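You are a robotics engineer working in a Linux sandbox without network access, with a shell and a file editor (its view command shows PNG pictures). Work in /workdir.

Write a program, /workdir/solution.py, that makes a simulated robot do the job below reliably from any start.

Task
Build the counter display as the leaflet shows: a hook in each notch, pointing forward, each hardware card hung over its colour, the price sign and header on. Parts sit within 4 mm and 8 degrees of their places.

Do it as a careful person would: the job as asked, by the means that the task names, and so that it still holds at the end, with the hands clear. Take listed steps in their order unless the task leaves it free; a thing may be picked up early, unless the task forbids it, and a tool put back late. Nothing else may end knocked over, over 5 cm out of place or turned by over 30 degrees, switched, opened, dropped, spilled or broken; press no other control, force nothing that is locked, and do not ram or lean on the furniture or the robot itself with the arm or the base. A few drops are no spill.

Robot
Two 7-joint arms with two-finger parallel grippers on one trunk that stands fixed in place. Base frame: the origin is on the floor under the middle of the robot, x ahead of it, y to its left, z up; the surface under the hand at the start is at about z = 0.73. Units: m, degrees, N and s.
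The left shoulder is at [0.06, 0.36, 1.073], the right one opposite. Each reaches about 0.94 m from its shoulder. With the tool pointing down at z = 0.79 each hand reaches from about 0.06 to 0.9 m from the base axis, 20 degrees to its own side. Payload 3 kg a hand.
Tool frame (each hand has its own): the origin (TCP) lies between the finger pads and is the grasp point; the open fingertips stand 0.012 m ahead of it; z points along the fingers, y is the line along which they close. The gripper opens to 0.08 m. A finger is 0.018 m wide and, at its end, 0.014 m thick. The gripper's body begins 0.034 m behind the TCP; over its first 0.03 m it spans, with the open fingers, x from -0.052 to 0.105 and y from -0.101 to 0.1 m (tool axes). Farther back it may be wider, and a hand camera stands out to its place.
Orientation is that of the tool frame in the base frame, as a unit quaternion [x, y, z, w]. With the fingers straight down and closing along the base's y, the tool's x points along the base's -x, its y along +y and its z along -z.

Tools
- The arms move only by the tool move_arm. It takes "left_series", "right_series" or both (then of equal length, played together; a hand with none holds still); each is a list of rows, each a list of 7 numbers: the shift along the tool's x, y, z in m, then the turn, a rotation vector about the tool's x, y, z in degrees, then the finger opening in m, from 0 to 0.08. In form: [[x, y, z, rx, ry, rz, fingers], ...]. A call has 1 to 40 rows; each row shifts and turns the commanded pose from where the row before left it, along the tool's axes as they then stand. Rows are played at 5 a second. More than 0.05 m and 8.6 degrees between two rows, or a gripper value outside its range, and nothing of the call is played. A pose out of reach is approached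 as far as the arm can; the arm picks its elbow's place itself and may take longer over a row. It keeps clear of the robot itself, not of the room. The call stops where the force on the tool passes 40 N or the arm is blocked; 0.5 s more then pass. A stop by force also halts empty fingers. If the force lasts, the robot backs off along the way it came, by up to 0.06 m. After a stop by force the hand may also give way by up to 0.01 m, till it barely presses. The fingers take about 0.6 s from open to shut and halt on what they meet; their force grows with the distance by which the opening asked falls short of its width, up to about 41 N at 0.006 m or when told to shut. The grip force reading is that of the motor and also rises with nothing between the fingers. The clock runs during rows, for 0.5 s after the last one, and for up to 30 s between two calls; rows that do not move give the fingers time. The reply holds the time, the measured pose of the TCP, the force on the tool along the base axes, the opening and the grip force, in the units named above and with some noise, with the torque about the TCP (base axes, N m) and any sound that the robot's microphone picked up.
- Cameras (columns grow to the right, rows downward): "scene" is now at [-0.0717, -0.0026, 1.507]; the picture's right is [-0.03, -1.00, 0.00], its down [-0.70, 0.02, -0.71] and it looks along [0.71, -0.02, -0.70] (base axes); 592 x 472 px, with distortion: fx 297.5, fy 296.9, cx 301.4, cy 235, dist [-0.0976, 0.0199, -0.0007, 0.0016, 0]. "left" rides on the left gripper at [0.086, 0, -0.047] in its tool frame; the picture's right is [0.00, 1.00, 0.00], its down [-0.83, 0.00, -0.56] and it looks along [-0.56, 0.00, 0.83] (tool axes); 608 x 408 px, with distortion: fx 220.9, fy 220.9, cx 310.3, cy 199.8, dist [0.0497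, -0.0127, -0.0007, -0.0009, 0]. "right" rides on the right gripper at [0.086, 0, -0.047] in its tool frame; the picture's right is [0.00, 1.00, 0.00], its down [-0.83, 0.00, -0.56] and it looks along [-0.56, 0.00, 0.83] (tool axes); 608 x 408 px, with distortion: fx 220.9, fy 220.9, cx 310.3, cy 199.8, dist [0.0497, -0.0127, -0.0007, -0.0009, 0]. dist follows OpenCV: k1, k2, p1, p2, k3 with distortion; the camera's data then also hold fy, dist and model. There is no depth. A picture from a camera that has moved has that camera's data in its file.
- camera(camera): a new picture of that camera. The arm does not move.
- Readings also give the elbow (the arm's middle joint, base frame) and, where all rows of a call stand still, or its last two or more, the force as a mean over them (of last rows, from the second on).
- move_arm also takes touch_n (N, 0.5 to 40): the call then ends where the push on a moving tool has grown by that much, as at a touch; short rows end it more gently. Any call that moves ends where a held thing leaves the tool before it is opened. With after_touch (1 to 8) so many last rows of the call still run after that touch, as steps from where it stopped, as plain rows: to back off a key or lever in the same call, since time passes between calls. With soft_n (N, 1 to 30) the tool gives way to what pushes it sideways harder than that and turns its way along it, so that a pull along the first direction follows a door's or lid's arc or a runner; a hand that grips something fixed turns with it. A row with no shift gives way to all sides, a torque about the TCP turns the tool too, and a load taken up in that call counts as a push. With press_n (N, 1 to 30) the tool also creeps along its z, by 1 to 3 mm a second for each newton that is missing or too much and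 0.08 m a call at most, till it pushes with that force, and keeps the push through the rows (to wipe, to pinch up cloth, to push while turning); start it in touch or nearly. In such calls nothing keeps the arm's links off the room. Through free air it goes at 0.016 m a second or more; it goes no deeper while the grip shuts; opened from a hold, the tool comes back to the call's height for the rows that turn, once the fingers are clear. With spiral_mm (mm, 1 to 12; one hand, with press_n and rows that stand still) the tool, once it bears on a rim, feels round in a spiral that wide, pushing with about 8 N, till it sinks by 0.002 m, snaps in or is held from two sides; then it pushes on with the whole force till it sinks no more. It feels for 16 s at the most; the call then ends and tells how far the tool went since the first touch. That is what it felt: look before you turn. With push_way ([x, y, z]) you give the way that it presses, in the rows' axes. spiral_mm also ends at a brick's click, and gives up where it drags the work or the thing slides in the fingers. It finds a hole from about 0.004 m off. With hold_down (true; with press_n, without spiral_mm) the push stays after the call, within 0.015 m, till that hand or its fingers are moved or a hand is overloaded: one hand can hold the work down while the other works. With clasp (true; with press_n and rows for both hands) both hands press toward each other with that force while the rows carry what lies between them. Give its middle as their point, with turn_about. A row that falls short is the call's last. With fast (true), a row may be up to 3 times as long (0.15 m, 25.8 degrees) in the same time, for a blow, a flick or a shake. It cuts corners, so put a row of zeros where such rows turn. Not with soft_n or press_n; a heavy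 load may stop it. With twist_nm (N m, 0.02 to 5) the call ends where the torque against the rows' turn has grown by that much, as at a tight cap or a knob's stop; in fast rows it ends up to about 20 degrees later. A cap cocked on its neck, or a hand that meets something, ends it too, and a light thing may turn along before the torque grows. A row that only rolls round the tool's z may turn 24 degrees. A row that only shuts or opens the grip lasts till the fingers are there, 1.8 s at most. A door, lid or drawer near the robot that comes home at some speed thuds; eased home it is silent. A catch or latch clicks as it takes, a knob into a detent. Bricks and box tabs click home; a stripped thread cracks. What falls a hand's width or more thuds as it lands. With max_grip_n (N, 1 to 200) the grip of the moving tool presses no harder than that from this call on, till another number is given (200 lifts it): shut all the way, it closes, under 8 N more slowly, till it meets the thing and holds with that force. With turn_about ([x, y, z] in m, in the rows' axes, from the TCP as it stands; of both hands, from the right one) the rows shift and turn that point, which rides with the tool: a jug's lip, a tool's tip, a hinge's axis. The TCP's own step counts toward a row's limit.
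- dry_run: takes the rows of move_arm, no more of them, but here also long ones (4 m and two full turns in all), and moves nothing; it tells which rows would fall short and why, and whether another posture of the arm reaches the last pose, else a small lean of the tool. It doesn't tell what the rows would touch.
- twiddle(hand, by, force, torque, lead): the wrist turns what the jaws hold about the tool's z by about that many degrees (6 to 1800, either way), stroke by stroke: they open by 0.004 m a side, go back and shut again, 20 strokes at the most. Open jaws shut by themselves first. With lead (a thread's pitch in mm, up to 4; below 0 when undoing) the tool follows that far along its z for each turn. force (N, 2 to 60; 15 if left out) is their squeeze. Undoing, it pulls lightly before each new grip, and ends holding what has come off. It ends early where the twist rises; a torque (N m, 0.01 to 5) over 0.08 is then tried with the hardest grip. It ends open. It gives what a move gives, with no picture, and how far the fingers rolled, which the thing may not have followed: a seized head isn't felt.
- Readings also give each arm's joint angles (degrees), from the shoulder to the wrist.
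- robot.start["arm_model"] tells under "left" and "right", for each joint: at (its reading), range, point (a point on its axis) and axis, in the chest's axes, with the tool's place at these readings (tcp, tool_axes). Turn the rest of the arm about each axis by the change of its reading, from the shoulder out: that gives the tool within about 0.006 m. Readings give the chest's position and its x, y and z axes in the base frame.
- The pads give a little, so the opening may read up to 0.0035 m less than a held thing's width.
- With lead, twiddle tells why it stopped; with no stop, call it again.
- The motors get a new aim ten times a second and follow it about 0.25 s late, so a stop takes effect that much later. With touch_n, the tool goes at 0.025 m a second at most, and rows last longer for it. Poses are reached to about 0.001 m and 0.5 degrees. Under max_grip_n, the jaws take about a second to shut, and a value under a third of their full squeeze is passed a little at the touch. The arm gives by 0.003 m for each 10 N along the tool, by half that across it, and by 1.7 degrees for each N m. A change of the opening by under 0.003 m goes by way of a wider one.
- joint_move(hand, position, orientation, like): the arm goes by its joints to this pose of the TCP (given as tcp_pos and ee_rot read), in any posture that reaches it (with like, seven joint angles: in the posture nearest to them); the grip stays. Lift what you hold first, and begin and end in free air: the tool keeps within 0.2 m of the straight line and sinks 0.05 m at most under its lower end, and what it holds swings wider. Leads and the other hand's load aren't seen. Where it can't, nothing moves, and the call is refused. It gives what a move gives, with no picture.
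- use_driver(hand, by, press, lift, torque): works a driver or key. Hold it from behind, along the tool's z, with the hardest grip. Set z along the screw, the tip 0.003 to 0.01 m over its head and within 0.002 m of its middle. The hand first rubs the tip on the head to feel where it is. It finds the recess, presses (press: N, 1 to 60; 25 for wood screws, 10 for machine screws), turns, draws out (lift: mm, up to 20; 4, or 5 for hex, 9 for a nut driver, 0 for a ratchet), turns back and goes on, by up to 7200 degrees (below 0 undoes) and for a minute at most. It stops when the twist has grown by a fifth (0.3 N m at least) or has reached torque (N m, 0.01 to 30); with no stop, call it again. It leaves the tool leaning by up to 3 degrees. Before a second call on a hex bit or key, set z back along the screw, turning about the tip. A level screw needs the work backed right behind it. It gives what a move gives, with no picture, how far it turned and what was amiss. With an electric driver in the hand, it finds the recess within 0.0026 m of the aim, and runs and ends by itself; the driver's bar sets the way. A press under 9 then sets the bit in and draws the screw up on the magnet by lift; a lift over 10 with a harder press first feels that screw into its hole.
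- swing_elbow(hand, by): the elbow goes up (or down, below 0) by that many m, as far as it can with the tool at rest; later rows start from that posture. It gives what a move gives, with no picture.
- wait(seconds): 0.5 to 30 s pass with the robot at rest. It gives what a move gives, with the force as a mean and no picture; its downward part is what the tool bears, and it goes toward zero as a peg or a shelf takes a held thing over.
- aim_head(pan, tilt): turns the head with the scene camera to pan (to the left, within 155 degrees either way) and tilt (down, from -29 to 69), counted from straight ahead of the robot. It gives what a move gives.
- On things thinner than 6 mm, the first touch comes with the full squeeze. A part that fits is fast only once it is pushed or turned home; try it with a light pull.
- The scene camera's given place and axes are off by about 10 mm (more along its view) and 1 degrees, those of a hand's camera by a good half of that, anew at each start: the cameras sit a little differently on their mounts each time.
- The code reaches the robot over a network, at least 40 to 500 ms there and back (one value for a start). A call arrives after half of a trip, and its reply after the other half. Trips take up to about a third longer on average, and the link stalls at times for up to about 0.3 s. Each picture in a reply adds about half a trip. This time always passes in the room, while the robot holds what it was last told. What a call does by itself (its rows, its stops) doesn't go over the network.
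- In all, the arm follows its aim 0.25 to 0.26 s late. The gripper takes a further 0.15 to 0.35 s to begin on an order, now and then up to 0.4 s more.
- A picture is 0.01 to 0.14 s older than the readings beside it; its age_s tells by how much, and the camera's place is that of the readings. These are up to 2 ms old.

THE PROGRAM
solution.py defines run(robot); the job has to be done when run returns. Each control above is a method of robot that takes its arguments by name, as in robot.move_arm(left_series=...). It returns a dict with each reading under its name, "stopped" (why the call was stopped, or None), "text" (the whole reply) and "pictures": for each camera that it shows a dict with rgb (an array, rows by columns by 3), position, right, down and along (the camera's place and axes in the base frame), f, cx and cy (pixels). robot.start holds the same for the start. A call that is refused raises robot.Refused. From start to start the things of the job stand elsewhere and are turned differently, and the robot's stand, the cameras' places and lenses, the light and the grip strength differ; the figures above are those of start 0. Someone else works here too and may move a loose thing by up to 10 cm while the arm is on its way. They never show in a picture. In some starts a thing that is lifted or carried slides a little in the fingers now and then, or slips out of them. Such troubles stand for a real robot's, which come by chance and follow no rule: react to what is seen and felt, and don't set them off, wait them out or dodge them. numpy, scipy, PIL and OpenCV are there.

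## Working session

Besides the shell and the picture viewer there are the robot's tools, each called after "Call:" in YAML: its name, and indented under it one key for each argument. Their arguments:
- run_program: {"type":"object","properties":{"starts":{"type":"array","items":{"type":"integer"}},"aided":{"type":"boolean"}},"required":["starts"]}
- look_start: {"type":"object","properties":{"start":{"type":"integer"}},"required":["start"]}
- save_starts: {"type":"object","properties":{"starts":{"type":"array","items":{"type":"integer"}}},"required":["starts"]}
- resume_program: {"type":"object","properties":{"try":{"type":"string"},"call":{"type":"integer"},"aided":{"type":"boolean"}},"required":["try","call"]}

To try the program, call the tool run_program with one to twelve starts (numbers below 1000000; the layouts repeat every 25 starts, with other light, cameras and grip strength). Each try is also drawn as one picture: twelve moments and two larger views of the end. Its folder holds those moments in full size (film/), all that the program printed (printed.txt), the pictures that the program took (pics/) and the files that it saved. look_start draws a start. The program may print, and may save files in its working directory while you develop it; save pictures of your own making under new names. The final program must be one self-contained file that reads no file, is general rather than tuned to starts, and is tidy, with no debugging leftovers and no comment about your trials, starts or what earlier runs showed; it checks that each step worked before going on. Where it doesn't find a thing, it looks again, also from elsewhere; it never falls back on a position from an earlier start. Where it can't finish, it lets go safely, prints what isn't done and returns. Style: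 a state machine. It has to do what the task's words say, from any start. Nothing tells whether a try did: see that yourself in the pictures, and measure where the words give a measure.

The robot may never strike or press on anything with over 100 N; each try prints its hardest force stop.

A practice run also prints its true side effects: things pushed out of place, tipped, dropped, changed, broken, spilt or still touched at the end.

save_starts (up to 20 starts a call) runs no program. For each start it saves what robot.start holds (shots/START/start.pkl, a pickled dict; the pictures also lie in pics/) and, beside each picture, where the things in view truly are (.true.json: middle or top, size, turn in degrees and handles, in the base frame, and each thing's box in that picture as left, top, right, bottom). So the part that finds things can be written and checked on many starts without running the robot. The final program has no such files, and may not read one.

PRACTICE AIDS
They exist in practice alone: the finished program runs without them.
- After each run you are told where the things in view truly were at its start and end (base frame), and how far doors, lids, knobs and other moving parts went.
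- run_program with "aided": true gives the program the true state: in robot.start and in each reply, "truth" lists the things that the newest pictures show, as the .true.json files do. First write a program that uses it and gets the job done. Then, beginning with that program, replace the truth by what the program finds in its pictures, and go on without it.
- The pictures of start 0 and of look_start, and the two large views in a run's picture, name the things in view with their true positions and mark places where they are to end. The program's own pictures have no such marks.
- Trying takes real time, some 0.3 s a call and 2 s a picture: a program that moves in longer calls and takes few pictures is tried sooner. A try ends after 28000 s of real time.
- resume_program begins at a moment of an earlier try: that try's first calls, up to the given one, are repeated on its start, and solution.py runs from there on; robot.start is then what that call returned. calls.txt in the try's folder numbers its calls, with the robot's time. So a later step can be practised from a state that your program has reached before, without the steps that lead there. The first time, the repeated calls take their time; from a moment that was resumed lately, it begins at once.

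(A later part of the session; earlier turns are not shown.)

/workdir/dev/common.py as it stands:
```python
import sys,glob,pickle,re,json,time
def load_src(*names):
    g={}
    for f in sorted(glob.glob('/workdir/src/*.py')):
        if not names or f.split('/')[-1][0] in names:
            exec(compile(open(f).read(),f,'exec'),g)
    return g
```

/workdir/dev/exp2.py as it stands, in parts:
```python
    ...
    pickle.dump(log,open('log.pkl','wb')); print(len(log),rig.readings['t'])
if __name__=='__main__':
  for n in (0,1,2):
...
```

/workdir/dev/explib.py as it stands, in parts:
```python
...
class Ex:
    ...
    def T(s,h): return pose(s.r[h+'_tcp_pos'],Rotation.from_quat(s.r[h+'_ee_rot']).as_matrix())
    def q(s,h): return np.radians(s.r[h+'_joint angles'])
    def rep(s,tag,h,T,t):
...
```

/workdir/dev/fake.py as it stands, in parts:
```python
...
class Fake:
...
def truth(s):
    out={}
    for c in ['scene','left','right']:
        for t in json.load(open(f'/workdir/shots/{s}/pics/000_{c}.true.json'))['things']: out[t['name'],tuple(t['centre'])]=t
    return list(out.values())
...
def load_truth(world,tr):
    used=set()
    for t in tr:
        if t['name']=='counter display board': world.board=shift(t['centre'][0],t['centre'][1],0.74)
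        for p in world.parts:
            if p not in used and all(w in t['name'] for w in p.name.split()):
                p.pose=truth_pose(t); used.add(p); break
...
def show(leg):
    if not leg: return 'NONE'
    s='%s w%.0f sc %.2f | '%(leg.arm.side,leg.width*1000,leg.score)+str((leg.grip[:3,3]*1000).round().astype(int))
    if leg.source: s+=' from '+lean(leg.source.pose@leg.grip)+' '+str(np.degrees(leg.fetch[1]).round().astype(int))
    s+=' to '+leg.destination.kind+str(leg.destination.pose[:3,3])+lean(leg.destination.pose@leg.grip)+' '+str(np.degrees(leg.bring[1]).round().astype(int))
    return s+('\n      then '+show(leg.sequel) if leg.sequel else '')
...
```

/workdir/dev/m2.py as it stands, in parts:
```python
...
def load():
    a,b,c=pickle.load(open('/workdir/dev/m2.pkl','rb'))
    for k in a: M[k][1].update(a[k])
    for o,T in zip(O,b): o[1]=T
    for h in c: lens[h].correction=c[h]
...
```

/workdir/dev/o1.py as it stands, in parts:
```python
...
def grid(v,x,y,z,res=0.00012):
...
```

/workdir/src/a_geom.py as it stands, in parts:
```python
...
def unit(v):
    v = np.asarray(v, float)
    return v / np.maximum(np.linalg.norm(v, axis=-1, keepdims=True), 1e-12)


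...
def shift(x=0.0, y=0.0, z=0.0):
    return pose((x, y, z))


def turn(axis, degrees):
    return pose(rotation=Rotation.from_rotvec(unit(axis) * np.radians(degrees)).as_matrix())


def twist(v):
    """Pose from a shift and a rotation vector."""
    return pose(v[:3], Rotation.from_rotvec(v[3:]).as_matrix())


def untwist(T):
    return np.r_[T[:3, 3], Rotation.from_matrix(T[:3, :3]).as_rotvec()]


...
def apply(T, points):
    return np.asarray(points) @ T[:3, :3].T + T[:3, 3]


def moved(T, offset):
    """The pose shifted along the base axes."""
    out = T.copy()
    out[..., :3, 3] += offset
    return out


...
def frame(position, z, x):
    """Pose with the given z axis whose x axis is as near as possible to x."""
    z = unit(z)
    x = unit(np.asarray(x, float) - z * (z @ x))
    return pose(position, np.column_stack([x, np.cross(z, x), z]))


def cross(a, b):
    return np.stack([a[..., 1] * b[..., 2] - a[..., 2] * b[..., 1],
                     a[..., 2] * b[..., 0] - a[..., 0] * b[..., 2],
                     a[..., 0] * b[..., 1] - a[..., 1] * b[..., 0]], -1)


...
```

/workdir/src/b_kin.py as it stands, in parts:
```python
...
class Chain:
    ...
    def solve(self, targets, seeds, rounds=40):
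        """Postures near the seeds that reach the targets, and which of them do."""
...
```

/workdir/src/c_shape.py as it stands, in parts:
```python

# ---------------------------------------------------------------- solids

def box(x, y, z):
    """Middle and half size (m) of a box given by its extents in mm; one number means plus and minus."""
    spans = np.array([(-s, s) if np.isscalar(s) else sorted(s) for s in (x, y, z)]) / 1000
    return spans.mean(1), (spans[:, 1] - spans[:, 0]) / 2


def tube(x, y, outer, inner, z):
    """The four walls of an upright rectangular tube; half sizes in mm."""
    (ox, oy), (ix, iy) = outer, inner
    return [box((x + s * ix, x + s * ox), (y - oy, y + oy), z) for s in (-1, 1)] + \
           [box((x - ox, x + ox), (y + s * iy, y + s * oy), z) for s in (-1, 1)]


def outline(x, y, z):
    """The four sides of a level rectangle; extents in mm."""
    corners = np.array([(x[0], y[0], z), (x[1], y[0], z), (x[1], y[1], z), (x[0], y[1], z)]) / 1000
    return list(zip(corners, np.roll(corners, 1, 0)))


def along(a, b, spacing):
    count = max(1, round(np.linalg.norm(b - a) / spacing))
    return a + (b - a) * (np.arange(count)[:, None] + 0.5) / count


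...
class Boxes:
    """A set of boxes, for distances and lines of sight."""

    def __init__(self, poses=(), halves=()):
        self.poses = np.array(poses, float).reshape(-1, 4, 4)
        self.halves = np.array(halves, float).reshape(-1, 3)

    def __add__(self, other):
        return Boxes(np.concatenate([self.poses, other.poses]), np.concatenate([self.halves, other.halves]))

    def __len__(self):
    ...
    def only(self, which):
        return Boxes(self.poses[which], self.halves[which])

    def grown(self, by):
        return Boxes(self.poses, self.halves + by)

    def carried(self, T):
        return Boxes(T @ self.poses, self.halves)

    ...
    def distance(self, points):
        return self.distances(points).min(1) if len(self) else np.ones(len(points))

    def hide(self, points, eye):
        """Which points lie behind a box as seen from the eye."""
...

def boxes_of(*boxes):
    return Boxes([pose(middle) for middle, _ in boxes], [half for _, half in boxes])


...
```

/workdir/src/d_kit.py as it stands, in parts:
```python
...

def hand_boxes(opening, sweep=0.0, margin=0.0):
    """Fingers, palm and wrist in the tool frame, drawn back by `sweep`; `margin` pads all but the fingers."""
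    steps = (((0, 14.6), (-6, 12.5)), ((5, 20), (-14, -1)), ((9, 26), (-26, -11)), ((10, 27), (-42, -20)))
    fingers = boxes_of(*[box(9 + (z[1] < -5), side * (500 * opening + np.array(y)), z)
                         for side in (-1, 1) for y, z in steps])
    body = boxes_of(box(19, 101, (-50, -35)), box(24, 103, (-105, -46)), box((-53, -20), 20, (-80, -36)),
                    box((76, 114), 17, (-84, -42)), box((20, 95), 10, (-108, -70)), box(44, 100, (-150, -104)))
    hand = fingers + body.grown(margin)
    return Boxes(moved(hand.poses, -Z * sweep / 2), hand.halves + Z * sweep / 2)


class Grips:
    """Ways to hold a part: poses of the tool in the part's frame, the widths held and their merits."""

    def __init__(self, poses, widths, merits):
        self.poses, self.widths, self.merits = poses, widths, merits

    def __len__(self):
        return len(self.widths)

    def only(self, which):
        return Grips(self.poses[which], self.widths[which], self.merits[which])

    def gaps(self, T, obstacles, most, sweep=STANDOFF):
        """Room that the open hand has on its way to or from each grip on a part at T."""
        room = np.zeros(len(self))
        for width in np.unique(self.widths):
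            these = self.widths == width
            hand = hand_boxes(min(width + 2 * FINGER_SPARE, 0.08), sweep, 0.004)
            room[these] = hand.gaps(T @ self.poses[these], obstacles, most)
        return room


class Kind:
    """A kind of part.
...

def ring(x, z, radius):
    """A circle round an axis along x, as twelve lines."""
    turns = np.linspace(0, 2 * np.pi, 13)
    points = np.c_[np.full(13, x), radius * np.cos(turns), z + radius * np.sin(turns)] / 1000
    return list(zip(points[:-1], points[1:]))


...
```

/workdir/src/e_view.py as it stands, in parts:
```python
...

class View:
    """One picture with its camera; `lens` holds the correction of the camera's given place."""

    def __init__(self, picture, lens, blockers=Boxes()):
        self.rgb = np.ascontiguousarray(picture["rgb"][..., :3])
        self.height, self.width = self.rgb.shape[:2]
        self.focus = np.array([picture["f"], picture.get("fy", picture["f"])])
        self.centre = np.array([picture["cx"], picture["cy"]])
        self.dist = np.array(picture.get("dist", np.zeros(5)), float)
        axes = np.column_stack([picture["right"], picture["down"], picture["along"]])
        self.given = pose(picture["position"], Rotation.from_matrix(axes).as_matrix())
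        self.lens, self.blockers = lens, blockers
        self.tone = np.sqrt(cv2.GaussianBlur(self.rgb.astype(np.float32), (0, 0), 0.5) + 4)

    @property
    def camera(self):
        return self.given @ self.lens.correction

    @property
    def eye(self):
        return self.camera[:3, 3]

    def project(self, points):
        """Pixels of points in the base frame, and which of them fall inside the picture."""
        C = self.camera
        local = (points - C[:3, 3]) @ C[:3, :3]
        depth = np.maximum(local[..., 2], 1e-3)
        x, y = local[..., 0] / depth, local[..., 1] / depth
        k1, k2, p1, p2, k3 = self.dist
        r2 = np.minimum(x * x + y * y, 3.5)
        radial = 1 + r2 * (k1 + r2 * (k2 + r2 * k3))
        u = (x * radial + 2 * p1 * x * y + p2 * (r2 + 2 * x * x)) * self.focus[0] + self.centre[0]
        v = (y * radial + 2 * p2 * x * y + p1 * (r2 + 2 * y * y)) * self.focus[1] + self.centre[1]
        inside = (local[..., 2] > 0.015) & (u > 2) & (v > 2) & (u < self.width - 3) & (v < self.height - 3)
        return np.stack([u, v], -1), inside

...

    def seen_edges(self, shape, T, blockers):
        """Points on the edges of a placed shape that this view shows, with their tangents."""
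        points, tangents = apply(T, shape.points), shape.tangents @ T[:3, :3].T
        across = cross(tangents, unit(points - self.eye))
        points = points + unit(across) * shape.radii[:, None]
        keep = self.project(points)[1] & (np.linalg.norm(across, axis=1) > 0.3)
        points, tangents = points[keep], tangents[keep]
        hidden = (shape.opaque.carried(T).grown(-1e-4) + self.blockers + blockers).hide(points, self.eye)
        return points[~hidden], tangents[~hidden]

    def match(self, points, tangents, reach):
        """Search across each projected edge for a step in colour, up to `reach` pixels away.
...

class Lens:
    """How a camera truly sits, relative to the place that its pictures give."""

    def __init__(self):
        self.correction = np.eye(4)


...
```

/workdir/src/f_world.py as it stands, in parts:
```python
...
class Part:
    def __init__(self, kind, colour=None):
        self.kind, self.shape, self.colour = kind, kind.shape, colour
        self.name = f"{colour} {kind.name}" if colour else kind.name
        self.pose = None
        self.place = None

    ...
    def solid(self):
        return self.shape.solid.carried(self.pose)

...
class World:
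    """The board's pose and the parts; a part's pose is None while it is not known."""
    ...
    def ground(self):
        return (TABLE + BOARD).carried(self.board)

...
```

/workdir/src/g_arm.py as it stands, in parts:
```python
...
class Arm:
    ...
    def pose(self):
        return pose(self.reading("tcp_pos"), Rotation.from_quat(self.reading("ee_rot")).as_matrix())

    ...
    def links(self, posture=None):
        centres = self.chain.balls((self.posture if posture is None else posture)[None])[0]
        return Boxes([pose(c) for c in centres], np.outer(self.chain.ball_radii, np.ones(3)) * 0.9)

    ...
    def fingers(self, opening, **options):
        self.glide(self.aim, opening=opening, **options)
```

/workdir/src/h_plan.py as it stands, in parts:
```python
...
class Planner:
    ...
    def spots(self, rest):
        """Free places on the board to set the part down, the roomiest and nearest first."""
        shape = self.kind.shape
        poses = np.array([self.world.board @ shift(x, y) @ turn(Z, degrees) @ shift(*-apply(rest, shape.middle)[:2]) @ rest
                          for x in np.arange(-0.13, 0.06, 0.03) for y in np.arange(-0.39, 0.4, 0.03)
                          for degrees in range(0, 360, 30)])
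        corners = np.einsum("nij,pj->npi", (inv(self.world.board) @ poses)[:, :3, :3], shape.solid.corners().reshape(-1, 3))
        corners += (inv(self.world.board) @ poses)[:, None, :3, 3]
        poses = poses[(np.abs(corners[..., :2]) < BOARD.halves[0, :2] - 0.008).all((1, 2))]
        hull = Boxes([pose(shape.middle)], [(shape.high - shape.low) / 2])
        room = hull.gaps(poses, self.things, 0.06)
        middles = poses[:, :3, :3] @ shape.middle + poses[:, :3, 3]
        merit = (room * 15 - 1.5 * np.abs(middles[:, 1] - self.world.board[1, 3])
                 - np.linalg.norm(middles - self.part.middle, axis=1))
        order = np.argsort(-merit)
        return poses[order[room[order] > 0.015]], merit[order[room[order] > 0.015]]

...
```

```bash
cd /workdir && python - <<'E'
import re
s=open('src/c_shape.py').read()
s=s.replace('''# ---------------------------------------------------------------- solids

''','''# ---------------------------------------------------------------- solids

Paint = enum.IntEnum("Paint", "ANY BOARD TABLE TEAL ORANGE BROWN WHITE BLACK STEEL RED YELLOW BLUE GREEN", start=0)


''')
s=s.replace('''def outline(x, y, z):
    """The four sides of a level rectangle; extents in mm."""
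    corners = np.array([(x[0], y[0], z), (x[1], y[0], z), (x[1], y[1], z), (x[0], y[1], z)]) / 1000
    return list(zip(corners, np.roll(corners, 1, 0)))


''','')
s=s.replace('''    def __init__(self, poses=(), halves=()):
        self.poses = np.array(poses, float).reshape(-1, 4, 4)
        self.halves = np.array(halves, float).reshape(-1, 3)

    def __add__(self, other):
        return Boxes(np.concatenate([self.poses, other.poses]), np.concatenate([self.halves, other.halves]))
''','''    def __init__(self, poses=(), halves=(), paints=Paint.ANY):
        self.poses = np.array(poses, float).reshape(-1, 4, 4)
        self.halves = np.array(halves, float).reshape(-1, 3)
        self.paints = np.zeros(len(self.halves), int) + paints

    def __add__(self, other):
        return Boxes(np.concatenate([self.poses, other.poses]), np.concatenate([self.halves, other.halves]),
                     np.concatenate([self.paints, other.paints]))
''')
s=s.replace("Boxes(self.poses[which], self.halves[which])","Boxes(self.poses[which], self.halves[which], self.paints[which])")
s=s.replace("Boxes(self.poses, self.halves + by)","Boxes(self.poses, self.halves + by, self.paints)")
s=s.replace("Boxes(T @ self.poses, self.halves)","Boxes(T @ self.poses, self.halves, self.paints)")
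a=s.index('def boxes_of')
s=s[:a]+'''def boxes_of(*boxes, paint=Paint.ANY):
    return Boxes([pose(middle) for middle, _ in boxes], [half for _, half in boxes], paint)


def painted(groups):
    return sum((boxes_of(*boxes, paint=paint) for paint, boxes in groups.items()), Boxes())


class Shape:
    """A rigid thing made of painted boxes, steel rods and clear boxes, with prints and lines on it.

    It holds points on its edges (with their tangents) and on its skin (with their normals and paints)."""

    def __init__(self, bodies, prints=(), lines=(), rods=(), clear=(), spacing=0.003, skin=0.004):
        self.opaque, prints = painted(bodies), painted(dict(prints))
        rods = [(np.array(a) / 1000, np.array(b) / 1000, r / 1000) for a, b, r in rods]
        bars = Boxes([frame((a + b) / 2, b - a, Y) for a, b, _ in rods],
                     [(r, r, np.linalg.norm(b - a) / 2) for a, b, r in rods], Paint.STEEL)
        self.solid = self.opaque + bars + boxes_of(*clear)
        self.shown = self.opaque + bars + prints
        edges = [self.box_edges(T[:3, 3], half, spacing) for T, half in zip(self.opaque.poses, self.opaque.halves)]
        edges = np.concatenate(edges)
        edges = [edges[np.unique(np.round(edges / 1e-4), axis=0, return_index=True)[1]]]
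        rims = [(a, b, side * r) for a, b, r in rods for side in (-1, 1)]
        for a, b, r in [(np.array(a) / 1000, np.array(b) / 1000, 0) for a, b in lines] + rims:
            points = along(a, b, min(spacing, 0.003))
            edges.append(np.c_[points, np.tile(unit(b - a), (len(points), 1)), np.full(len(points), r)])
        edges = np.concatenate(edges)
        self.points, self.tangents, self.radii = edges[:, :3], edges[:, 3:6], edges[:, 6]
        self.skin, self.normals, self.areas, self.paints = self.faces(skin)
        self.corners = self.solid.corners().reshape(-1, 3)
        self.low, self.high = self.corners.min(0), self.corners.max(0)
        self.middle = (self.low + self.high) / 2

    def box_edges(self, middle, half, spacing):
        """Points on those edges of one box that are also edges of the whole."""
        found = []
        for k in range(3):
            t, u, v = np.roll(np.eye(3), -k, 0)
            for su, sv in itertools.product((-1, 1), repeat=2):
                corner = middle + half * (su * u + sv * v)
                points = along(corner - half * t, corner + half * t, spacing)
                filled = sum(self.opaque.distance(points + 5e-5 * (a * u + b * v)) < 1e-9
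                             for a, b in itertools.product((-1, 1), repeat=2))
                points = points[filled % 2 == 1]
                found.append(np.c_[points, np.tile(t, (len(points), 1)), np.zeros(len(points))])
        return np.concatenate(found)

    def faces(self, spacing):
        """Points on the outer faces, with their normals, the areas they stand for and their paints."""
        found = []
        for T, half, paint in zip(self.shown.poses, self.shown.halves, self.shown.paints):
            for k, sign in itertools.product(range(3), (-1, 1)):
                n, u, v = np.roll(np.eye(3), -k, 0)
                us, vs = along(-half * u, half * u, spacing), along(-half * v, half * v, spacing)
                points = apply(T, (us[:, None] + vs).reshape(-1, 3) + sign * half * n)
                normal = T[:3, :3] @ (sign * n)
                area = 4 * (half @ u) * (half @ v) / len(points)
                points = points[self.shown.distance(points + 5e-5 * normal) > 0]
                found.append(np.c_[points, np.tile([*normal, area, paint], (len(points), 1))])
        found = np.concatenate(found)
        return found[:, :3], found[:, 3:6], found[:, 6], found[:, 7].astype(int)
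'''
open('src/c_shape.py','w').write(s)

s=open('src/d_kit.py').read()
a=s.index('def hand_boxes');b=s.index('class Grips')
s=s[:a]+'''HAND_BODY = boxes_of(box(19, 101, (-50, -35)), box(24, 103, (-105, -46)), box((-53, -20), 20, (-80, -36)),
                     box((76, 114), 17, (-84, -42)), box((20, 95), 10, (-108, -70)), box(44, 100, (-150, -104)))


def finger_boxes(opening):
    steps = (((0, 14.6), (-6, 12.5)), ((5, 20), (-14, -1)), ((9, 26), (-26, -11)), ((10, 27), (-42, -20)))
    return boxes_of(*[box(9 + (z[1] < -5), side * (500 * opening + np.array(y)), z) for side in (-1, 1) for y, z in steps])


def hand_boxes(opening, sweep=0.0, margin=0.0):
    """Fingers, palm and wrist in the tool frame, drawn back by `sweep`; `margin` pads all but the fingers."""
    hand = finger_boxes(opening) + HAND_BODY.grown(margin)
    return Boxes(moved(hand.poses, -Z * sweep / 2), hand.halves + Z * sweep / 2)


'''+s[b:]
a=s.index('def ring')
s=s[:a]+'''def polygon(corners):
    return list(zip(corners, np.roll(corners, 1, 0)))


def card_shape(colour):
    turns = np.radians(np.arange(0, 360, 30))
    lines = []
    for x in (-1.15, 1.15):
        lines += polygon(np.c_[np.full(len(turns), x), 5.3 * np.cos(turns), HOLE_Z + 5.3 * np.sin(turns)])
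        lines += [((x, -23, z), (x, 23, z)) for z in (14, 23)]
    return Shape({colour: [box(1, 23, 46)]},
                 {Paint.TEAL: [box(1.1, 23, (14, 23))],
                  Paint.ANY: [box(1.1, 4.5, (HOLE_Z - 4.5, HOLE_Z + 4.5)), box(1.1, 11, (-30, 6))]},
                 lines, clear=[box(7, 15.5, (-34.2, 10.2))], skin=0.005)


HALF_TURN = [turn(Z, 180)]
POST_Y = (-150, 150)
NOTCH_Y = (-102, -34, 34, 102)
PATCHES = {Paint.RED: 102, Paint.YELLOW: 34, Paint.BLUE: -34, Paint.GREEN: -102}
PATCH_X, PLINTH_TOP, SOCKET_X, SLOT_X = 55.5, 16, 85.3, 23.3
SHOULDER, BAR_HEIGHT, HOLE_Z = 150, 20, 32

POST = Kind("post", Shape({Paint.BROWN: [box(9, 9, (0, SHOULDER)), box(6, 6, (SHOULDER, 187)), box(4.7, 4.7, (187, 190))]},
                          skin=0.007),
            [((0, 0, z), axis, 18, -abs(z - 95) / 300) for z in (25, 70, 100, 130) for axis in (X, Y)]
            + [((0, 0, 172), axis, 12, -0.4) for axis in (X, Y)],
            [turn(Z, degrees) for degrees in (90, 180, 270)])

PRICE = Kind("price sign", Shape({Paint.WHITE: [box(2, 35, (0, 42))]}, {Paint.ANY: [box(2.1, 26, (7, 35))]}),
             [((0, y, 32), X, 4, -abs(y) / 100) for y in (-20, 0, 20)] + [((0, 0, z), Y, 70, -0.3) for z in (18, 31)],
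             HALF_TURN)

CROSSBAR = Kind("crossbar", Shape({Paint.WHITE: [box(7, 138, (0, BAR_HEIGHT))]
                                   + [wall for y in POST_Y for wall in tube(0, y, (12, 12), (6.5, 6.5), (0, BAR_HEIGHT))]
                                   + [box(7, (y + s * 10, y + s * 13), (BAR_HEIGHT, 24)) for y in NOTCH_Y for s in (-1, 1)]},
                                  skin=0.008),
                [((0, y, 11), X, 14, -abs(y) / 250) for y in (-118, -68, -34, 0, 34, 68, 118)]
                + [((0, y, 11), X, 24, -0.8) for y in POST_Y]
                + [((0, y, 10), Z, 20, -0.2 - abs(y) / 250) for y in (-68, 0, 68)],
                HALF_TURN, np.eye(4))

HEADER = Kind("header", Shape({Paint.TEAL: [box(3, 138, (17, 66))],
                               Paint.ORANGE: [box(12, (y - 12, y + 12), (0, 30)) for y in POST_Y]}, skin=0.01),
              [((0, y, 54), X, 6, -abs(y) / 250) for y in (-110, -70, -35, 0, 35, 70, 110)]
              + [((0, y, 41.5), Z, 49, -0.2 - abs(y) / 250) for y in (-70, 0, 70)],
              HALF_TURN, np.eye(4))

HOOK = Kind("hook", Shape({Paint.BLACK: [box(10.5, 8, (21, 24)), box((7.6, 10.5), 8, (0, 21)), box((-10.5, -7.6), 8, (0, 21))]},
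                          rods=[((-10.5, 0, 3.3), (-59, 0, 3.3), 1.6), ((-59, 0, 3.3), (-68, 0, 8.8), 1.6)],
                          spacing=0.002),
            [((0, 0, 17), Y, 16, 0), ((0, 0, 15), X, 21, 0)], [], np.eye(4))

CARD = Kind("card", card_shape(Paint.ANY),
            [((0, 0, z), Y, 46, 0) for z in (-34, -14, 6)] + [((x, 0, -12), Y, 31, 0) for x in (-4, 4)]
            + [((x, y, -12), Z, 44.4, -0.1) for x in (-4, 4) for y in (-8, 8)],
            HALF_TURN, shift(z=0.007) @ turn(Y, -90))

PLINTH = Shape({Paint.TEAL: [box((7.5, 116.5), 169.5, (0, PLINTH_TOP))],
                Paint.ORANGE: [wall for y in POST_Y for wall in tube(SOCKET_X, y, (14.3, 14.3), (11.3, 11.3), (PLINTH_TOP, 52))]
                + tube(SLOT_X, 0, (6.6, 40), (2.8, 36.5), (PLINTH_TOP, 24.6))},
               {colour: [box((PATCH_X - 11.4, PATCH_X + 11.4), (y - 21.4, y + 21.4), (PLINTH_TOP, PLINTH_TOP + 0.1))]
                for colour, y in PATCHES.items()},
               [line for y in PATCHES.values() for line in polygon([(PATCH_X + 11.4 * a, y + 21.4 * b, PLINTH_TOP + 0.11)
                                                                    for a, b in ((-1, -1), (1, -1), (1, 1), (-1, 1))])],
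               spacing=0.004, skin=0.05)

BOARD = Shape({Paint.BOARD: [box(170, 440, (-10, 0))]}, spacing=0.01, skin=0.2)
HOLDERS = boxes_of(*[wall for y in (240, 320) for wall in tube(100, y, (17.7, 17.7), (11, 11), (0, 22.4))],
                   *[box((x - 5.5, x + 5.5), (y - 29, y + 29), (0, 10.5)) for x in (-12, 84) for y in (-255, -345)],
                   *tube(-100, -300, (6, 41), (3, 37), (0, 10.3)),
                   *[box((-85, -35), (y - 5, y + 5), (0, 8)) for y in (-68, 68)], paint=Paint.BROWN)
TABLE = boxes_of(box((-235, 600), 900, (-60, -10)), paint=Paint.TABLE)
LEAFLET = boxes_of(box((235, 400), 260, (-10, 270)))
'''
open('src/d_kit.py','w').write(s)

s=open('src/f_world.py').read()
s=s.replace('''        self.kind, self.shape, self.colour = kind, kind.shape, colour
        self.name = f"{colour} {kind.name}" if colour else kind.name''','''        self.kind, self.colour = kind, colour
        self.shape = card_shape(colour) if colour else kind.shape
        self.name = f"{colour.name.lower()} {kind.name}" if colour else kind.name''')
s=s.replace("(TABLE + BOARD)","(TABLE + BOARD.solid)")
open('src/f_world.py','w').write(s)
s=open('src/h_plan.py').read()
s=s.replace("BOARD.halves[0, :2]","BOARD.high[:2]").replace("shape.solid.corners().reshape(-1, 3)","shape.corners")
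open('src/h_plan.py','w').write(s)
E
python - <<'E'
import sys; sys.path.insert(0,'/workdir/dev')
import time; t=time.time()
from fake import *
print(time.time()-t)
for k in (POST,PRICE,CROSSBAR,HEADER,HOOK,CARD): print(k.name,len(k.shape.skin),len(k.shape.points))
print(len(PLINTH.points),len(BOARD.points))
L=pickle.load(open('/workdir/runs/009_start28/log.pkl','rb'))
print(L[1]['pic'].keys(), L[1]['pic']['rgb'].dtype, L[3]['truth'][:2])
E
```

```text
0.39151573181152344
post 306 356
price sign 430 152
crossbar 472 884
header 408 648
hook 219 250
card 390 272
1128 492
dict_keys(['position', 'right', 'down', 'along', 'f', 'cx', 'cy', 'fy', 'dist', 'model', 'age_s', 'rgb']) uint8 [{'name': 'display post', 'centre': [0.825, 0.21, 0.835], 'size': [0.018, 0.018, 0.191], 'yaw': -90.0, 'tilt': 0, 'foot_top_z': [0.74, 0.931]}, {'name': 'display post', 'centre': [0.825, 0.29, 0.835], 'size': [0.018, 0.018, 0.191], 'yaw': -90.0, 'tilt': 0, 'foot_top_z': [0.74, 0.931]}]
```

```bash
cd /workdir && python - <<'E'
s=open('src/e_view.py').read()
a=s.index('class Lens:')
s=s[:a].rstrip()+'''

    def render(self, boxes):
        """Distance and paint of the nearest box at every second pixel."""
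        C = self.camera
        size = np.array(self.lens.grid.shape[1:])
        depth, paints = np.full(size, np.inf, np.float32), np.zeros(size, np.uint8)
        corners = boxes.corners()
        pixels = self.project(corners)[0][..., ::-1] / 2
        ahead = (corners - C[:3, 3]) @ C[:3, 2] > 0.01
        pad = 2 + 0.03 * np.ptp(pixels, axis=1).max(1, keepdims=True)
        whole = ~ahead.all(1, keepdims=True)
        lows = np.clip(np.where(whole, 0, pixels.min(1) - pad), 0, size).astype(int)
        highs = np.clip(np.where(whole, size, pixels.max(1) + pad), 0, size).astype(int)
        for k in np.flatnonzero(ahead.any(1) & (lows < highs).all(1)):
            window = np.s_[lows[k, 0]:highs[k, 0], lows[k, 1]:highs[k, 1]]
            seen_from = (inv(boxes.poses[k]) @ C).astype(np.float32)
            pace = 1 / (np.tensordot(seen_from[:3, :3], self.lens.grid[(slice(None), *window)], 1) + np.float32(1e-12))
            middle, span = -seen_from[:3, 3, None, None] * pace, np.abs(pace) * np.float32(boxes.halves[k, :, None, None])
            enter, leave = (middle - span).max(0), (middle + span).min(0)
            hit = (enter < leave) & (enter > 0) & (enter < depth[window])
            depth[window][hit], paints[window][hit] = enter[hit], boxes.paints[k]
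        return depth, paints


def edge_weights(offset, strength, reach):
    return strength ** 2 / (strength ** 2 + 0.8 ** 2) / (1 + (offset / (0.3 * reach)) ** 2)


def twist_slopes(T, points, slopes):
    """How measures with these slopes at the points change as a twist of the frame T carries the points along."""
    slopes = slopes @ T[:3, :3]
    return np.c_[slopes, cross(apply(inv(T), points), slopes)]
'''
a=s.index('class View:');b=s.index('    @property\n    def camera')
s=s[:a]+'''def given_pose(picture):
    axes = np.column_stack([picture["right"], picture["down"], picture["along"]])
    return pose(picture["position"], Rotation.from_matrix(axes).as_matrix())


class Lens:
    """A camera; `correction` tells how it truly sits, relative to the place that its pictures give."""

    def __init__(self, picture):
        self.height, self.width = picture["rgb"].shape[:2]
        self.focus = np.array([picture["f"], picture.get("fy", picture["f"])])
        self.centre = np.array([picture["cx"], picture["cy"]])
        self.dist = np.array(picture.get("dist", np.zeros(5)), float)
        self.correction = np.eye(4)
        pixels = np.stack(np.meshgrid(np.arange(0, self.width, 2), np.arange(0, self.height, 2)), -1) + 0.5
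        self.grid = np.ascontiguousarray(self.rays(pixels).T.reshape(3, *pixels.shape[:2]), np.float32)

    def rays(self, pixels):
        matrix = np.array([[self.focus[0], 0, self.centre[0]], [0, self.focus[1], self.centre[1]], [0, 0, 1]])
        flat = cv2.undistortPoints(np.asarray(pixels, float).reshape(-1, 1, 2), matrix, self.dist)[:, 0]
        return unit(np.c_[flat, np.ones(len(flat))])

    def project(self, x, y, z):
        """Columns and rows of points in the camera's frame, and which of them fall inside the picture."""
        k1, k2, p1, p2, k3 = self.dist.tolist()
        (fx, fy), (cx, cy) = self.focus.tolist(), self.centre.tolist()
        depth = np.maximum(z, 1e-3)
        x, y = x / depth, y / depth
        r2 = np.minimum(x * x + y * y, 3.5)
        radial = 1 + r2 * (k1 + r2 * (k2 + r2 * k3)) + 2 * (p1 * y + p2 * x)
        u, v = (x * radial + p2 * r2) * fx + cx, (y * radial + p1 * r2) * fy + cy
        return u, v, (z > 0.015) & (u > 2) & (v > 2) & (u < self.width - 3) & (v < self.height - 3)


class View:
    """One picture; `blockers` are the parts of the robot that it may show."""

    def __init__(self, picture, lens, blockers=Boxes()):
        self.rgb = np.ascontiguousarray(picture["rgb"][..., :3])
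        self.given, self.lens, self.blockers = given_pose(picture), lens, blockers
        self.tone = np.sqrt(cv2.GaussianBlur(self.rgb.astype(np.float32), (0, 0), 0.5) + 4)

'''+s[b:]
a=s.index('        C = self.camera\n        local');b=s.index('    def seen_edges')
s=s[:a]+'''        C = self.camera
        u, v, inside = self.lens.project(*np.moveaxis((points - C[:3, 3]) @ C[:3, :3], -1, 0))
        return np.stack([u, v], -1), inside

    def on_level(self, pixels, z):
        rays = self.lens.rays(pixels) @ self.camera[:3, :3].T
        return self.eye + rays * ((z - self.eye[2]) / np.minimum(rays[:, 2], -1e-3))[:, None]

'''+s[b:]
open('src/e_view.py','w').write(s)
E
cat > dev/data.py <<'E'
from fake import *
from viz import *
import os
SETS=sorted(glob.glob('/workdir/runs/00[89]_start*'),key=lambda p:int(p.split('start')[1]))
def run_of(n): return [p for p in glob.glob('/workdir/runs/*_start%d'%n) if os.path.exists(p+'/log.pkl')][0] if isinstance(n,int) else '/workdir/runs/'+n
def tool_of(l,h): return pose(l['r'][h+'_tcp_pos'],Rotation.from_quat(l['r'][h+'_ee_rot']).as_matrix())
def load_set(n):
    L=pickle.load(open(run_of(n)+'/log.pkl','rb')); lenses={}; V=[]
    for l in L:
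        h=l['hand']
        if h not in lenses: lenses[h]=Lens(l['pic'])
        v=View(l['pic'],lenses[h],Boxes() if h=='scene' else finger_boxes(l['r'][h+'_grip_width']).carried(tool_of(l,h))); v.tag=l['tag']; v.hand=h; v.log=l; V.append(v)
    k=int(run_of(n).split('start')[1])%25
    w=World(); load_truth(w,truth(k)); return w,V,lenses
NUMS=[int(p.split('start')[1]) for p in SETS]
E
cat > dev/c1.py <<'E'
from data import *
from scipy.optimize import least_squares
def hsv_obs(v,B):
    hsv=cv2.cvtColor(v.rgb,cv2.COLOR_RGB2HSV).astype(int); H,S,Vv=hsv.transpose(2,0,1); obs=[]
    for (c,y),m in zip(PATCHES.items(),[((H<5)|(H>170))&(S>150),(H>20)&(H<32)&(S>170),(H>105)&(H<125)&(S>160)&(Vv>80),(H>55)&(H<78)&(S>120)]):
        P=np.array([[PATCH_X,y,PLINTH_TOP]])/1000; uv,ok=v.project(apply(B,P))
        if not ok[0] or v.blockers.grown(0.008).hide(apply(B,P),v.eye)[0]: continue
        n,lab,st,cc=cv2.connectedComponentsWithStats(m.astype(np.uint8))
        d=np.linalg.norm(cc-uv,axis=1)+1000*(st[:,4]<80); d[0]=1e9; j=d.argmin()
        if d[j]<30: obs.append((v,P,cc[j]))
    return obs
def edge_cal(w,V,lenses,reach,free_board=True):
    H=np.diag(np.r_[1e2,1e2,1e2,1e12,1e12,1e2,[1e2]*12]).astype(float); g=np.zeros(18); res=[]
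    if not free_board: H[:6,:6]=np.eye(6)*1e14
    for v in V:
        k=6 if v.hand=='left' else 12
        for sh,others in ((PLINTH,Boxes()),(BOARD,PLINTH.opaque.carried(w.board))):
            p,t=v.seen_edges(sh,w.board,others+sum((q.solid for q in w.parts),Boxes()))
            keep=np.linalg.norm(p-v.eye,axis=1)<0.5; p,t=p[keep],t[keep]
            if len(p)<3: continue
            off,st,J=v.match(p,t,reach); wt=edge_weights(off,st,reach)
            A=np.zeros((len(p),18)); A[:,:6]=twist_slopes(w.board,p,J); A[:,k:k+6]=-twist_slopes(v.camera,p,J)
            H+=A.T@(A*wt[:,None]); g+=A.T@(wt*off); res.append(off[st>1])
    x=np.linalg.solve(H,g); w.board=w.board@twist(x[:6])
    for k,h in ((6,'left'),(12,'right')): lenses[h].correction=lenses[h].correction@twist(x[k:k+6])
    return np.median(abs(np.concatenate(res)))
U=np.array([1000]*3+[57.3]*3)
if __name__=='__main__':
  out={}
  for n in NUMS:
    t=time.time(); w,V,lenses=load_set(n); B=w.board; V=V[1:]
    obs=[o for v in V for o in hsv_obs(v,B)]
    def res(x):
        lenses['left'].correction=twist(x[:6]);lenses['right'].correction=twist(x[6:12])
        return np.concatenate([v.project(apply(B,P))[0][0]-c for v,P,c in obs])
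    r=least_squares(res,np.zeros(12),loss='cauchy',f_scale=0.5,x_scale=0.01); m0=np.median(abs(res(r.x)))
    for reach in (3,2,2,1.5,1.5,1.2,1.2,1.2): m=edge_cal(w,V,lenses,reach)
    print(n,len(obs),'%.2f %.2f'%(m0,m),(untwist(inv(B)@w.board)*U)[[0,1,2,5]].round(2),(untwist(lenses['left'].correction)*U).round(1),(untwist(lenses['right'].correction)*U).round(1),'%.1fs'%(time.time()-t),flush=True)
    out[n]=(w.board,{h:l.correction for h,l in lenses.items()})
  pickle.dump(out,open('/workdir/dev/cal.pkl','wb'))
E
cd dev && python c1.py
```

```text
25 72 0.32 0.45 [ 0.06 -0.94  0.42  0.1 ] [-3.5  0.9  1.8  0.1 -0.6  0.3] [ 1.8 -1.   0.4 -0.4  0.   0. ] 2.5s
26 67 0.37 0.38 [-0.58 -0.7   0.8  -0.13] [-5.1 -0.1  4.6 -0.3  0.   0.1] [-5.3 -8.3  6.4 -0.   0.1 -0.1] 2.4s
27 70 0.28 0.43 [ 0.19 -0.46  0.08  0.05] [ 5.7  3.1  8.  -0.2  0.3  0.6] [ 0.1  6.6  5.3 -0.  -0.3  0.1] 2.5s
28 69 0.25 0.35 [ 0.08 -0.85  0.61  0.03] [ 1.7  1.8 -7.   0.1  0.6 -0.4] [-0.4 -1.7 -3.5 -0.7 -0.5  0.1] 2.3s
29 69 0.34 0.36 [-0.69  0.55  0.77 -0.05] [ 2.3 -4.1 -6.7  0.3 -0.4  0. ] [-3.1 -1.6  2.2 -0.3 -0.5  0.2] 2.4s
30 69 0.26 0.42 [-0.28 -0.17  0.25 -0.11] [ 2.9 -5.8 12.3 -0.5  0.1  0.4] [ 2.8 -5.8 10.6  0.3 -0.2 -0.1] 2.3s
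31 68 0.47 0.46 [-0.8  -0.66  0.96 -0.17] [ 8.6 -6.7  8.1 -0.1  0.5  0.3] [ 1.7  0.3 -6.9  0.6 -0.6 -0.2] 3.1s
33 71 0.26 0.39 [-0.11  0.21  0.79  0.1 ] [-1.7 -2.4 -3.6 -0.5  0.1  0.4] [ 3.  -5.6  3.8 -0.1  0.5  0.4] 2.3s
35 63 0.39 0.40 [-0.92 -0.33  1.05 -0.12] [ 0.4 -1.9 -5.6 -0.2 -0.6  0.7] [ 2.8  1.4 11.1  0.1 -0.1 -0.2] 2.2s
36 70 0.38 0.43 [-0.95  0.18  1.1  -0.17] [ 1.8  3.6 14.4 -0.4 -0.1  0.4] [-1.3 -0.8 -6.  -0.2 -0.5 -0. ] 2.7s
38 66 0.34 0.43 [-0.15  0.49  0.52  0.03] [-1.3  2.5 12.3 -0.5  0.1  0.4] [ -0.8 -10.    6.8   0.5  -0.    0.2] 2.3s
41 71 0.31 0.47 [ 0.24 -1.02  0.04  0.04] [-2.  -1.8  3.9  0.1 -0.2 -0.1] [-1.2 -2.1  9.2 -0.  -0.5  0.4] 2.3s
44 68 0.32 0.39 [-0.4   0.5   1.52 -0.11] [-3.3  8.2 -3.9 -0.3 -0.3 -0.1] [ 0.7 -0.4 -1.2 -0.2  0.6 -0.2] 2.4s
46 68 0.22 0.43 [ 0.66 -0.55  0.24  0.11] [-0.1 -0.8  6.3  0.2 -0.  -0. ] [-1.1  3.9 -0.1 -0.1 -0.2  0.1] 2.5s
48 70 0.30 0.50 [-0.44 -0.4   0.33  0.09] [ 4.  -3.9  4.4 -0.9  0.2 -0.1] [-4.3  1.4  2.4  0.8  0.5 -0.1] 2.2s
```

```bash
cd /workdir/dev && cat > c2.py <<'E'
from c1 import *
cal=pickle.load(open('cal.pkl','rb'))
def setup(n):
    w,V,lenses=load_set(n); B=w.board; w.board=cal[n][0]
    for h,c in cal[n][1].items(): lenses[h].correction=c
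    return w,V[1:],lenses,B
# patch-only fit with optional intrinsics and edge bias
def patch_rows(w,v,reach):
    p,t=v.seen_edges(PLINTH,w.board,sum((q.solid for q in w.parts),Boxes()))
    loc=apply(inv(w.board),p); keep=(abs(loc[:,2]-0.01611)<2e-5)&(np.linalg.norm(p-v.eye,axis=1)<0.5); p,t,loc=p[keep],t[keep],loc[keep]
    cy=np.array(list(PATCHES.values()))/1000; k=abs(loc[:,1:2]-cy).argmin(1); rel=loc-np.c_[np.full(len(k),PATCH_X/1000),cy[k],loc[:,2]]
    isx=abs(t[:,1])>0.5; out=np.where(isx[:,None],np.sign(rel)*X,np.sign(rel)*Y)
    keep=np.where(isx,abs(rel[:,1])<0.018,abs(rel[:,0])<0.008)
    return p[keep],t[keep],out[keep],k[keep]
def fit(w,V,lenses,reach,intr):
    n=6+2*12; pr=np.r_[1e2,1e2,1e2,1e12,1e12,1e2,([1e2]*6+([1e-2]*2+[1e-1]*2 if intr else [1e12]*4)+[1e-2,1e2])*2]; H=np.diag(pr); g=np.zeros(n); R=[]
    for v in V:
        k=6 if v.hand=='left' else 18
        p,t,out,_=patch_rows(w,v,reach)
        if len(p)<3: continue
        off,st,J=v.match(p,t,reach); wt=edge_weights(off,st,reach)
        A=np.zeros((len(p),n)); A[:,:6]=twist_slopes(w.board,p,J); A[:,k:k+6]=-twist_slopes(v.camera,p,J)
        px=v.project(p)[0]; way=unit(v.project(p+1e-4*t)[0]-px); nrm=np.c_[-way[:,1],way[:,0]]; rel=px-v.lens.centre
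        A[:,k+6]=(nrm*rel).sum(1); A[:,k+7]=(nrm*rel).sum(1)*(rel**2).sum(1)/220**2; A[:,k+8:k+10]=nrm
        A[:,k+10]=np.sign((J*out).sum(1)); A[:,k+11]=(J*out).sum(1)
        H+=A.T@(A*wt[:,None]); g+=A.T@(wt*off); R.append((A,off,st))
    x=np.linalg.solve(H,g); w.board=w.board@twist(x[:6])
    for k,h in ((6,'left'),(18,'right')):
        l=lenses[h]; l.correction=l.correction@twist(x[k:k+6]); l.focus*=1+x[k+6]; l.dist[0]+=x[k+7]; l.centre=l.centre+x[k+8:k+10]
    return np.median(abs(np.concatenate([(o-A@x)[s>1] for A,o,s in R]))),x[[16,17,28,29]]*[1,1000,1,1000]
if __name__=='__main__':
  for n in NUMS[:8]:
    for intr in (0,1):
        w,V,lenses,B=setup(n); l0={h:(l.focus[0],l.dist[0],l.centre.copy()) for h,l in lenses.items()}
        for r in (2,2,2,2): m,b=fit(w,V,lenses,r,intr)
        print(n,intr,'%.3f'%m,b.round(2),(untwist(inv(B)@w.board)*U)[[0,1,2,5]].round(2),*[(np.r_[(lenses[h].focus[0]/l0[h][0]-1)*100,(lenses[h].dist[0]-l0[h][1])*100,lenses[h].centre-l0[h][2]]).round(2) for h in('left','right') if intr])
E
python c2.py
```

```text
25 0 0.269 [ 0.23 -0.17  0.25 -0.3 ] [-0.29 -1.    1.06  0.07]
25 1 0.250 [ 0.26 -0.2   0.25 -0.29] [-0.34 -1.    1.22  0.03] [-0.52 -0.23 -0.08 -1.34] [ 0.37 -0.22 -0.92  0.16]
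26 0 0.217 [ 0.12 -0.26  0.17 -0.16] [-0.94 -0.62  1.27 -0.15]
26 1 0.220 [ 0.11 -0.24  0.13 -0.11] [-0.92 -0.65  1.24 -0.15] [ 0.09 -0.07 -0.2   0.3 ] [ 0.12  0.08 -0.48 -0.5 ]
27 0 0.191 [ 0.19 -0.22  0.46 -0.31] [-0.11 -0.59  0.63  0.09]
27 1 0.186 [ 0.21 -0.25  0.47 -0.32] [-0.09 -0.59  0.67  0.08] [-0.35 -0.05 -0.16 -1.01] [ 0.43 -0.13  0.35 -0.95]
28 0 0.159 [ 0.07 -0.22  0.25 -0.23] [-0.27 -0.67  1.08  0.05]
28 1 0.156 [ 0.05 -0.2   0.27 -0.25] [-0.25 -0.64  1.01  0.06] [ 0.26 -0.05  0.52 -0.02] [ 0.07  0.42  0.03 -0.22]
29 0 0.197 [ 0.13 -0.22  0.18 -0.37] [-1.02  0.55  1.54 -0.05]
29 1 0.173 [ 0.15 -0.24  0.18 -0.39] [-1.07  0.52  1.72 -0.06] [-0.19  0.15 -0.13 -0.5 ] [ 0.15 -0.09 -0.96 -1.22]
30 0 0.167 [ 0.17 -0.3   0.45 -0.22] [-0.73 -0.18  1.15 -0.11]
30 1 0.167 [ 0.19 -0.33  0.45 -0.23] [-0.75 -0.17  1.26 -0.11] [-0.25 -0.03 -0.09 -0.55] [ 0.14  0.28 -0.32 -0.85]
31 0 0.223 [ 0.24 -0.29  0.36 -0.2 ] [-1.21 -0.45  1.54 -0.18]
31 1 0.205 [ 0.21 -0.26  0.47 -0.32] [-1.29 -0.45  1.76 -0.16] [ 0.17  0.31 -0.26  0.26] [-0.52  0.29 -0.98 -1.36]
33 0 0.181 [ 0.28 -0.27  0.14 -0.3 ] [-0.46  0.19  1.24  0.08]
33 1 0.175 [ 0.28 -0.28  0.11 -0.27] [-0.48  0.17  1.29  0.09] [ 0.07 -0.16 -0.14 -0.42] [ 0.06  0.35 -0.79 -0.48]
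```

```bash
cd /workdir/dev && cat > c3.py <<'E'
from c2 import *
def fit1(w,V,lens,chain,reach,mode):
    n=14+7; pr=np.r_[1e2,1e2,1e2,*([1e2,1e2] if mode>=1 else [1e12,1e12]),1e2,[1e2]*6,1e-2,1e2,[1e4 if mode>=2 else 1e14]*7]
    if mode==3: pr[:6]=[1e2,1e14,1e2,1e14,1e14,1e14]
    H=np.diag(pr); g=np.zeros(n); R=[]
    for v in V:
        p,t,out,_=patch_rows(w,v,reach)
        if len(p)<3: continue
        off,st,J=v.match(p,t,reach); wt=edge_weights(off,st,reach)
        A=np.zeros((len(p),n)); A[:,:6]=twist_slopes(w.board,p,J); A[:,6:12]=-twist_slopes(v.camera,p,J)
        A[:,12]=np.sign((J*out).sum(1)); A[:,13]=(J*out).sum(1)
        L=chain.links(np.radians(v.log['r'][v.hand+'_joint angles'])[None])[0]
        for j in range(7):
            ax=L[j,:3,:3]@chain.axes[j]; pt=apply(L[j],chain.points[j]); A[:,14+j]=-(J*np.cross(ax,p-pt)).sum(1)
        H+=A.T@(A*wt[:,None]); g+=A.T@(wt*off); R.append((A,off,st))
    x=np.linalg.solve(H,g)
    return np.median(abs(np.concatenate([(o-A@x)[s>1] for A,o,s in R]))),x
for n in NUMS[:7]:
    w,V,lenses,B=setup(n); rig=Rig(Fake(n%25),World())
    for a in rig.arms:
        s=''
        for mode in (0,1,2):
            m,x=fit1(w,[v for v in V if v.hand==a.side],lenses[a.side],a.chain,2.5,mode)
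            s+=' | %.3f '%m+(str((untwist(inv(B)@w.board@twist(x[:6]))*U).round(2)) if mode<2 else str(np.degrees(x[14:]).round(2)))
        print(n,a.side[0],s)
E
python c3.py
```

```text
25 l  | 0.223 [-0.62 -0.66  0.86 -0.   -0.   -0.11] | 0.227 [-0.7  -0.65  1.13 -0.01  0.27 -0.11] | 0.168 [-0.    0.19 -0.06 -0.19  0.01  0.06  0.1 ]
25 r  | 0.183 [ 0.26 -0.97  1.18 -0.   -0.   -0.11] | 0.182 [ 0.33 -0.97  0.93 -0.05 -0.26 -0.11] | 0.133 [ 0.    0.09 -0.04 -0.1  -0.05 -0.01  0.06]
26 l  | 0.116 [-0.52 -0.51  0.99 -0.    0.   -0.07] | 0.114 [-0.62 -0.52  1.34  0.04  0.36 -0.06] | 0.110 [ 0.   -0.05 -0.    0.01  0.02 -0.02 -0.05]
26 r  | 0.166 [-1.29 -1.23  1.25 -0.    0.    0.01] | 0.164 [-1.3  -1.23  1.29  0.04  0.04  0.02] | 0.149 [-0.    0.14 -0.07 -0.05 -0.02 -0.   -0.  ]
27 l  | 0.146 [-0.47 -0.24  0.97  0.   -0.   -0.01] | 0.146 [-0.52 -0.25  1.11  0.08  0.17  0.01] | 0.133 [-0.    0.11  0.02 -0.05 -0.01  0.04  0.01]
27 r  | 0.190 [ 0.03 -0.9   1.13  0.   -0.   -0.03] | 0.188 [-0.01 -0.91  1.29  0.08  0.14 -0.01] | 0.175 [ 0.    0.03 -0.04 -0.07 -0.01  0.02  0.04]
28 l  | 0.117 [-0.31 -0.32  1.06 -0.   -0.    0.04] | 0.124 [-0.37 -0.31  1.27 -0.04  0.2   0.03] | 0.116 [ 0.   -0.05 -0.04  0.02 -0.08 -0.   -0.01]
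28 r  | 0.157 [-0.19 -1.14  1.16 -0.   -0.    0.  ] | 0.157 [-0.19 -1.14  1.16 -0.   -0.    0.  ] | 0.153 [-0.    0.04  0.04 -0.02 -0.    0.    0.01]
29 l  | 0.160 [-0.68  0.07  1.04  0.    0.    0.04] | 0.158 [-0.71  0.06  1.13  0.07  0.13  0.06] | 0.150 [-0.    0.02  0.01 -0.04  0.07 -0.04  0.  ]
29 r  | 0.168 [-1.08  0.87  1.33  0.    0.   -0.03] | 0.153 [-1.16  0.85  1.61  0.11  0.24 -0.  ] | 0.134 [-0.    0.11  0.01 -0.11 -0.08  0.06  0.08]
30 l  | 0.123 [-0.52 -0.05  0.94  0.   -0.   -0.08] | 0.123 [-0.58 -0.06  1.15  0.05  0.24 -0.07] | 0.127 [ 0.    0.06  0.02 -0.05  0.    0.03  0.01]
30 r  | 0.171 [-0.94 -0.5   1.29  0.   -0.   -0.03] | 0.171 [-0.92 -0.51  1.2   0.05 -0.11 -0.02] | 0.175 [-0.    0.05 -0.04 -0.03 -0.02  0.04  0.02]
31 l  | 0.153 [-0.74 -0.73  1.13 -0.    0.   -0.08] | 0.153 [-0.76 -0.73  1.17  0.02  0.05 -0.08] | 0.138 [ 0.   -0.1  -0.05  0.02  0.02  0.    0.06]
31 r  | 0.206 [-1.44 -0.45  1.15 -0.    0.   -0.04] | 0.209 [-1.4  -0.45  1.   -0.02 -0.14 -0.04] | 0.171 [-0.    0.19 -0.03 -0.14 -0.    0.   -0.02]
```

```bash
cd /workdir/dev && cat > c4.py <<'E'
exec(open('c3.py').read().split('for n in NUMS')[0])
for n in NUMS[:7]:
    w,V,lenses,B=setup(n); rig=Rig(Fake(n%25),World())
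    for a in rig.arms:
        s=''
        for gam in (0.5,1,1.5,2.2):
            vs=[v for v in V if v.hand==a.side]
            for v in vs: v.tone=(cv2.GaussianBlur(((v.rgb/128.)**gam).astype(np.float32),(0,0),0.5))*(6/gam)
            m,x=fit1(w,vs,lenses[a.side],a.chain,2.5,2)
            s+=' | %.3f %5.2f %5.2f'%(m,x[12],x[13]*1000)
        print(n,a.side[0],s)
E
python c4.py
```

```text
25 l  | 0.169  0.40 -0.34 | 0.126  0.23 -0.37 | 0.114  0.07 -0.38 | 0.098 -0.13 -0.40
25 r  | 0.136  0.33 -0.43 | 0.100  0.16 -0.41 | 0.094  0.00 -0.40 | 0.120 -0.17 -0.39
26 l  | 0.111  0.15 -0.35 | 0.093  0.05 -0.36 | 0.086 -0.05 -0.36 | 0.101 -0.18 -0.36
26 r  | 0.146  0.24 -0.31 | 0.105  0.13 -0.37 | 0.094  0.02 -0.42 | 0.104 -0.14 -0.43
27 l  | 0.133  0.30 -0.40 | 0.115  0.16 -0.41 | 0.106  0.02 -0.42 | 0.105 -0.16 -0.40
27 r  | 0.173  0.49 -0.35 | 0.119  0.28 -0.34 | 0.094  0.06 -0.33 | 0.085 -0.18 -0.33
28 l  | 0.115  0.09 -0.31 | 0.095  0.02 -0.33 | 0.093 -0.06 -0.36 | 0.123 -0.16 -0.37
28 r  | 0.154  0.30 -0.33 | 0.106  0.17 -0.37 | 0.094 -0.00 -0.36 | 0.100 -0.18 -0.36
29 l  | 0.150  0.19 -0.30 | 0.111  0.09 -0.33 | 0.087  0.00 -0.38 | 0.084 -0.12 -0.42
29 r  | 0.142  0.19 -0.40 | 0.117  0.08 -0.40 | 0.113 -0.04 -0.39 | 0.118 -0.17 -0.38
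30 l  | 0.129  0.18 -0.34 | 0.101  0.10 -0.39 | 0.093  0.00 -0.41 | 0.110 -0.14 -0.41
30 r  | 0.180  0.49 -0.28 | 0.138  0.30 -0.33 | 0.105  0.08 -0.34 | 0.105 -0.17 -0.36
31 l  | 0.141  0.23 -0.28 | 0.113  0.10 -0.31 | 0.107 -0.03 -0.33 | 0.114 -0.19 -0.34
31 r  | 0.176  0.52 -0.35 | 0.126  0.31 -0.37 | 0.107  0.08 -0.37 | 0.108 -0.18 -0.37
```

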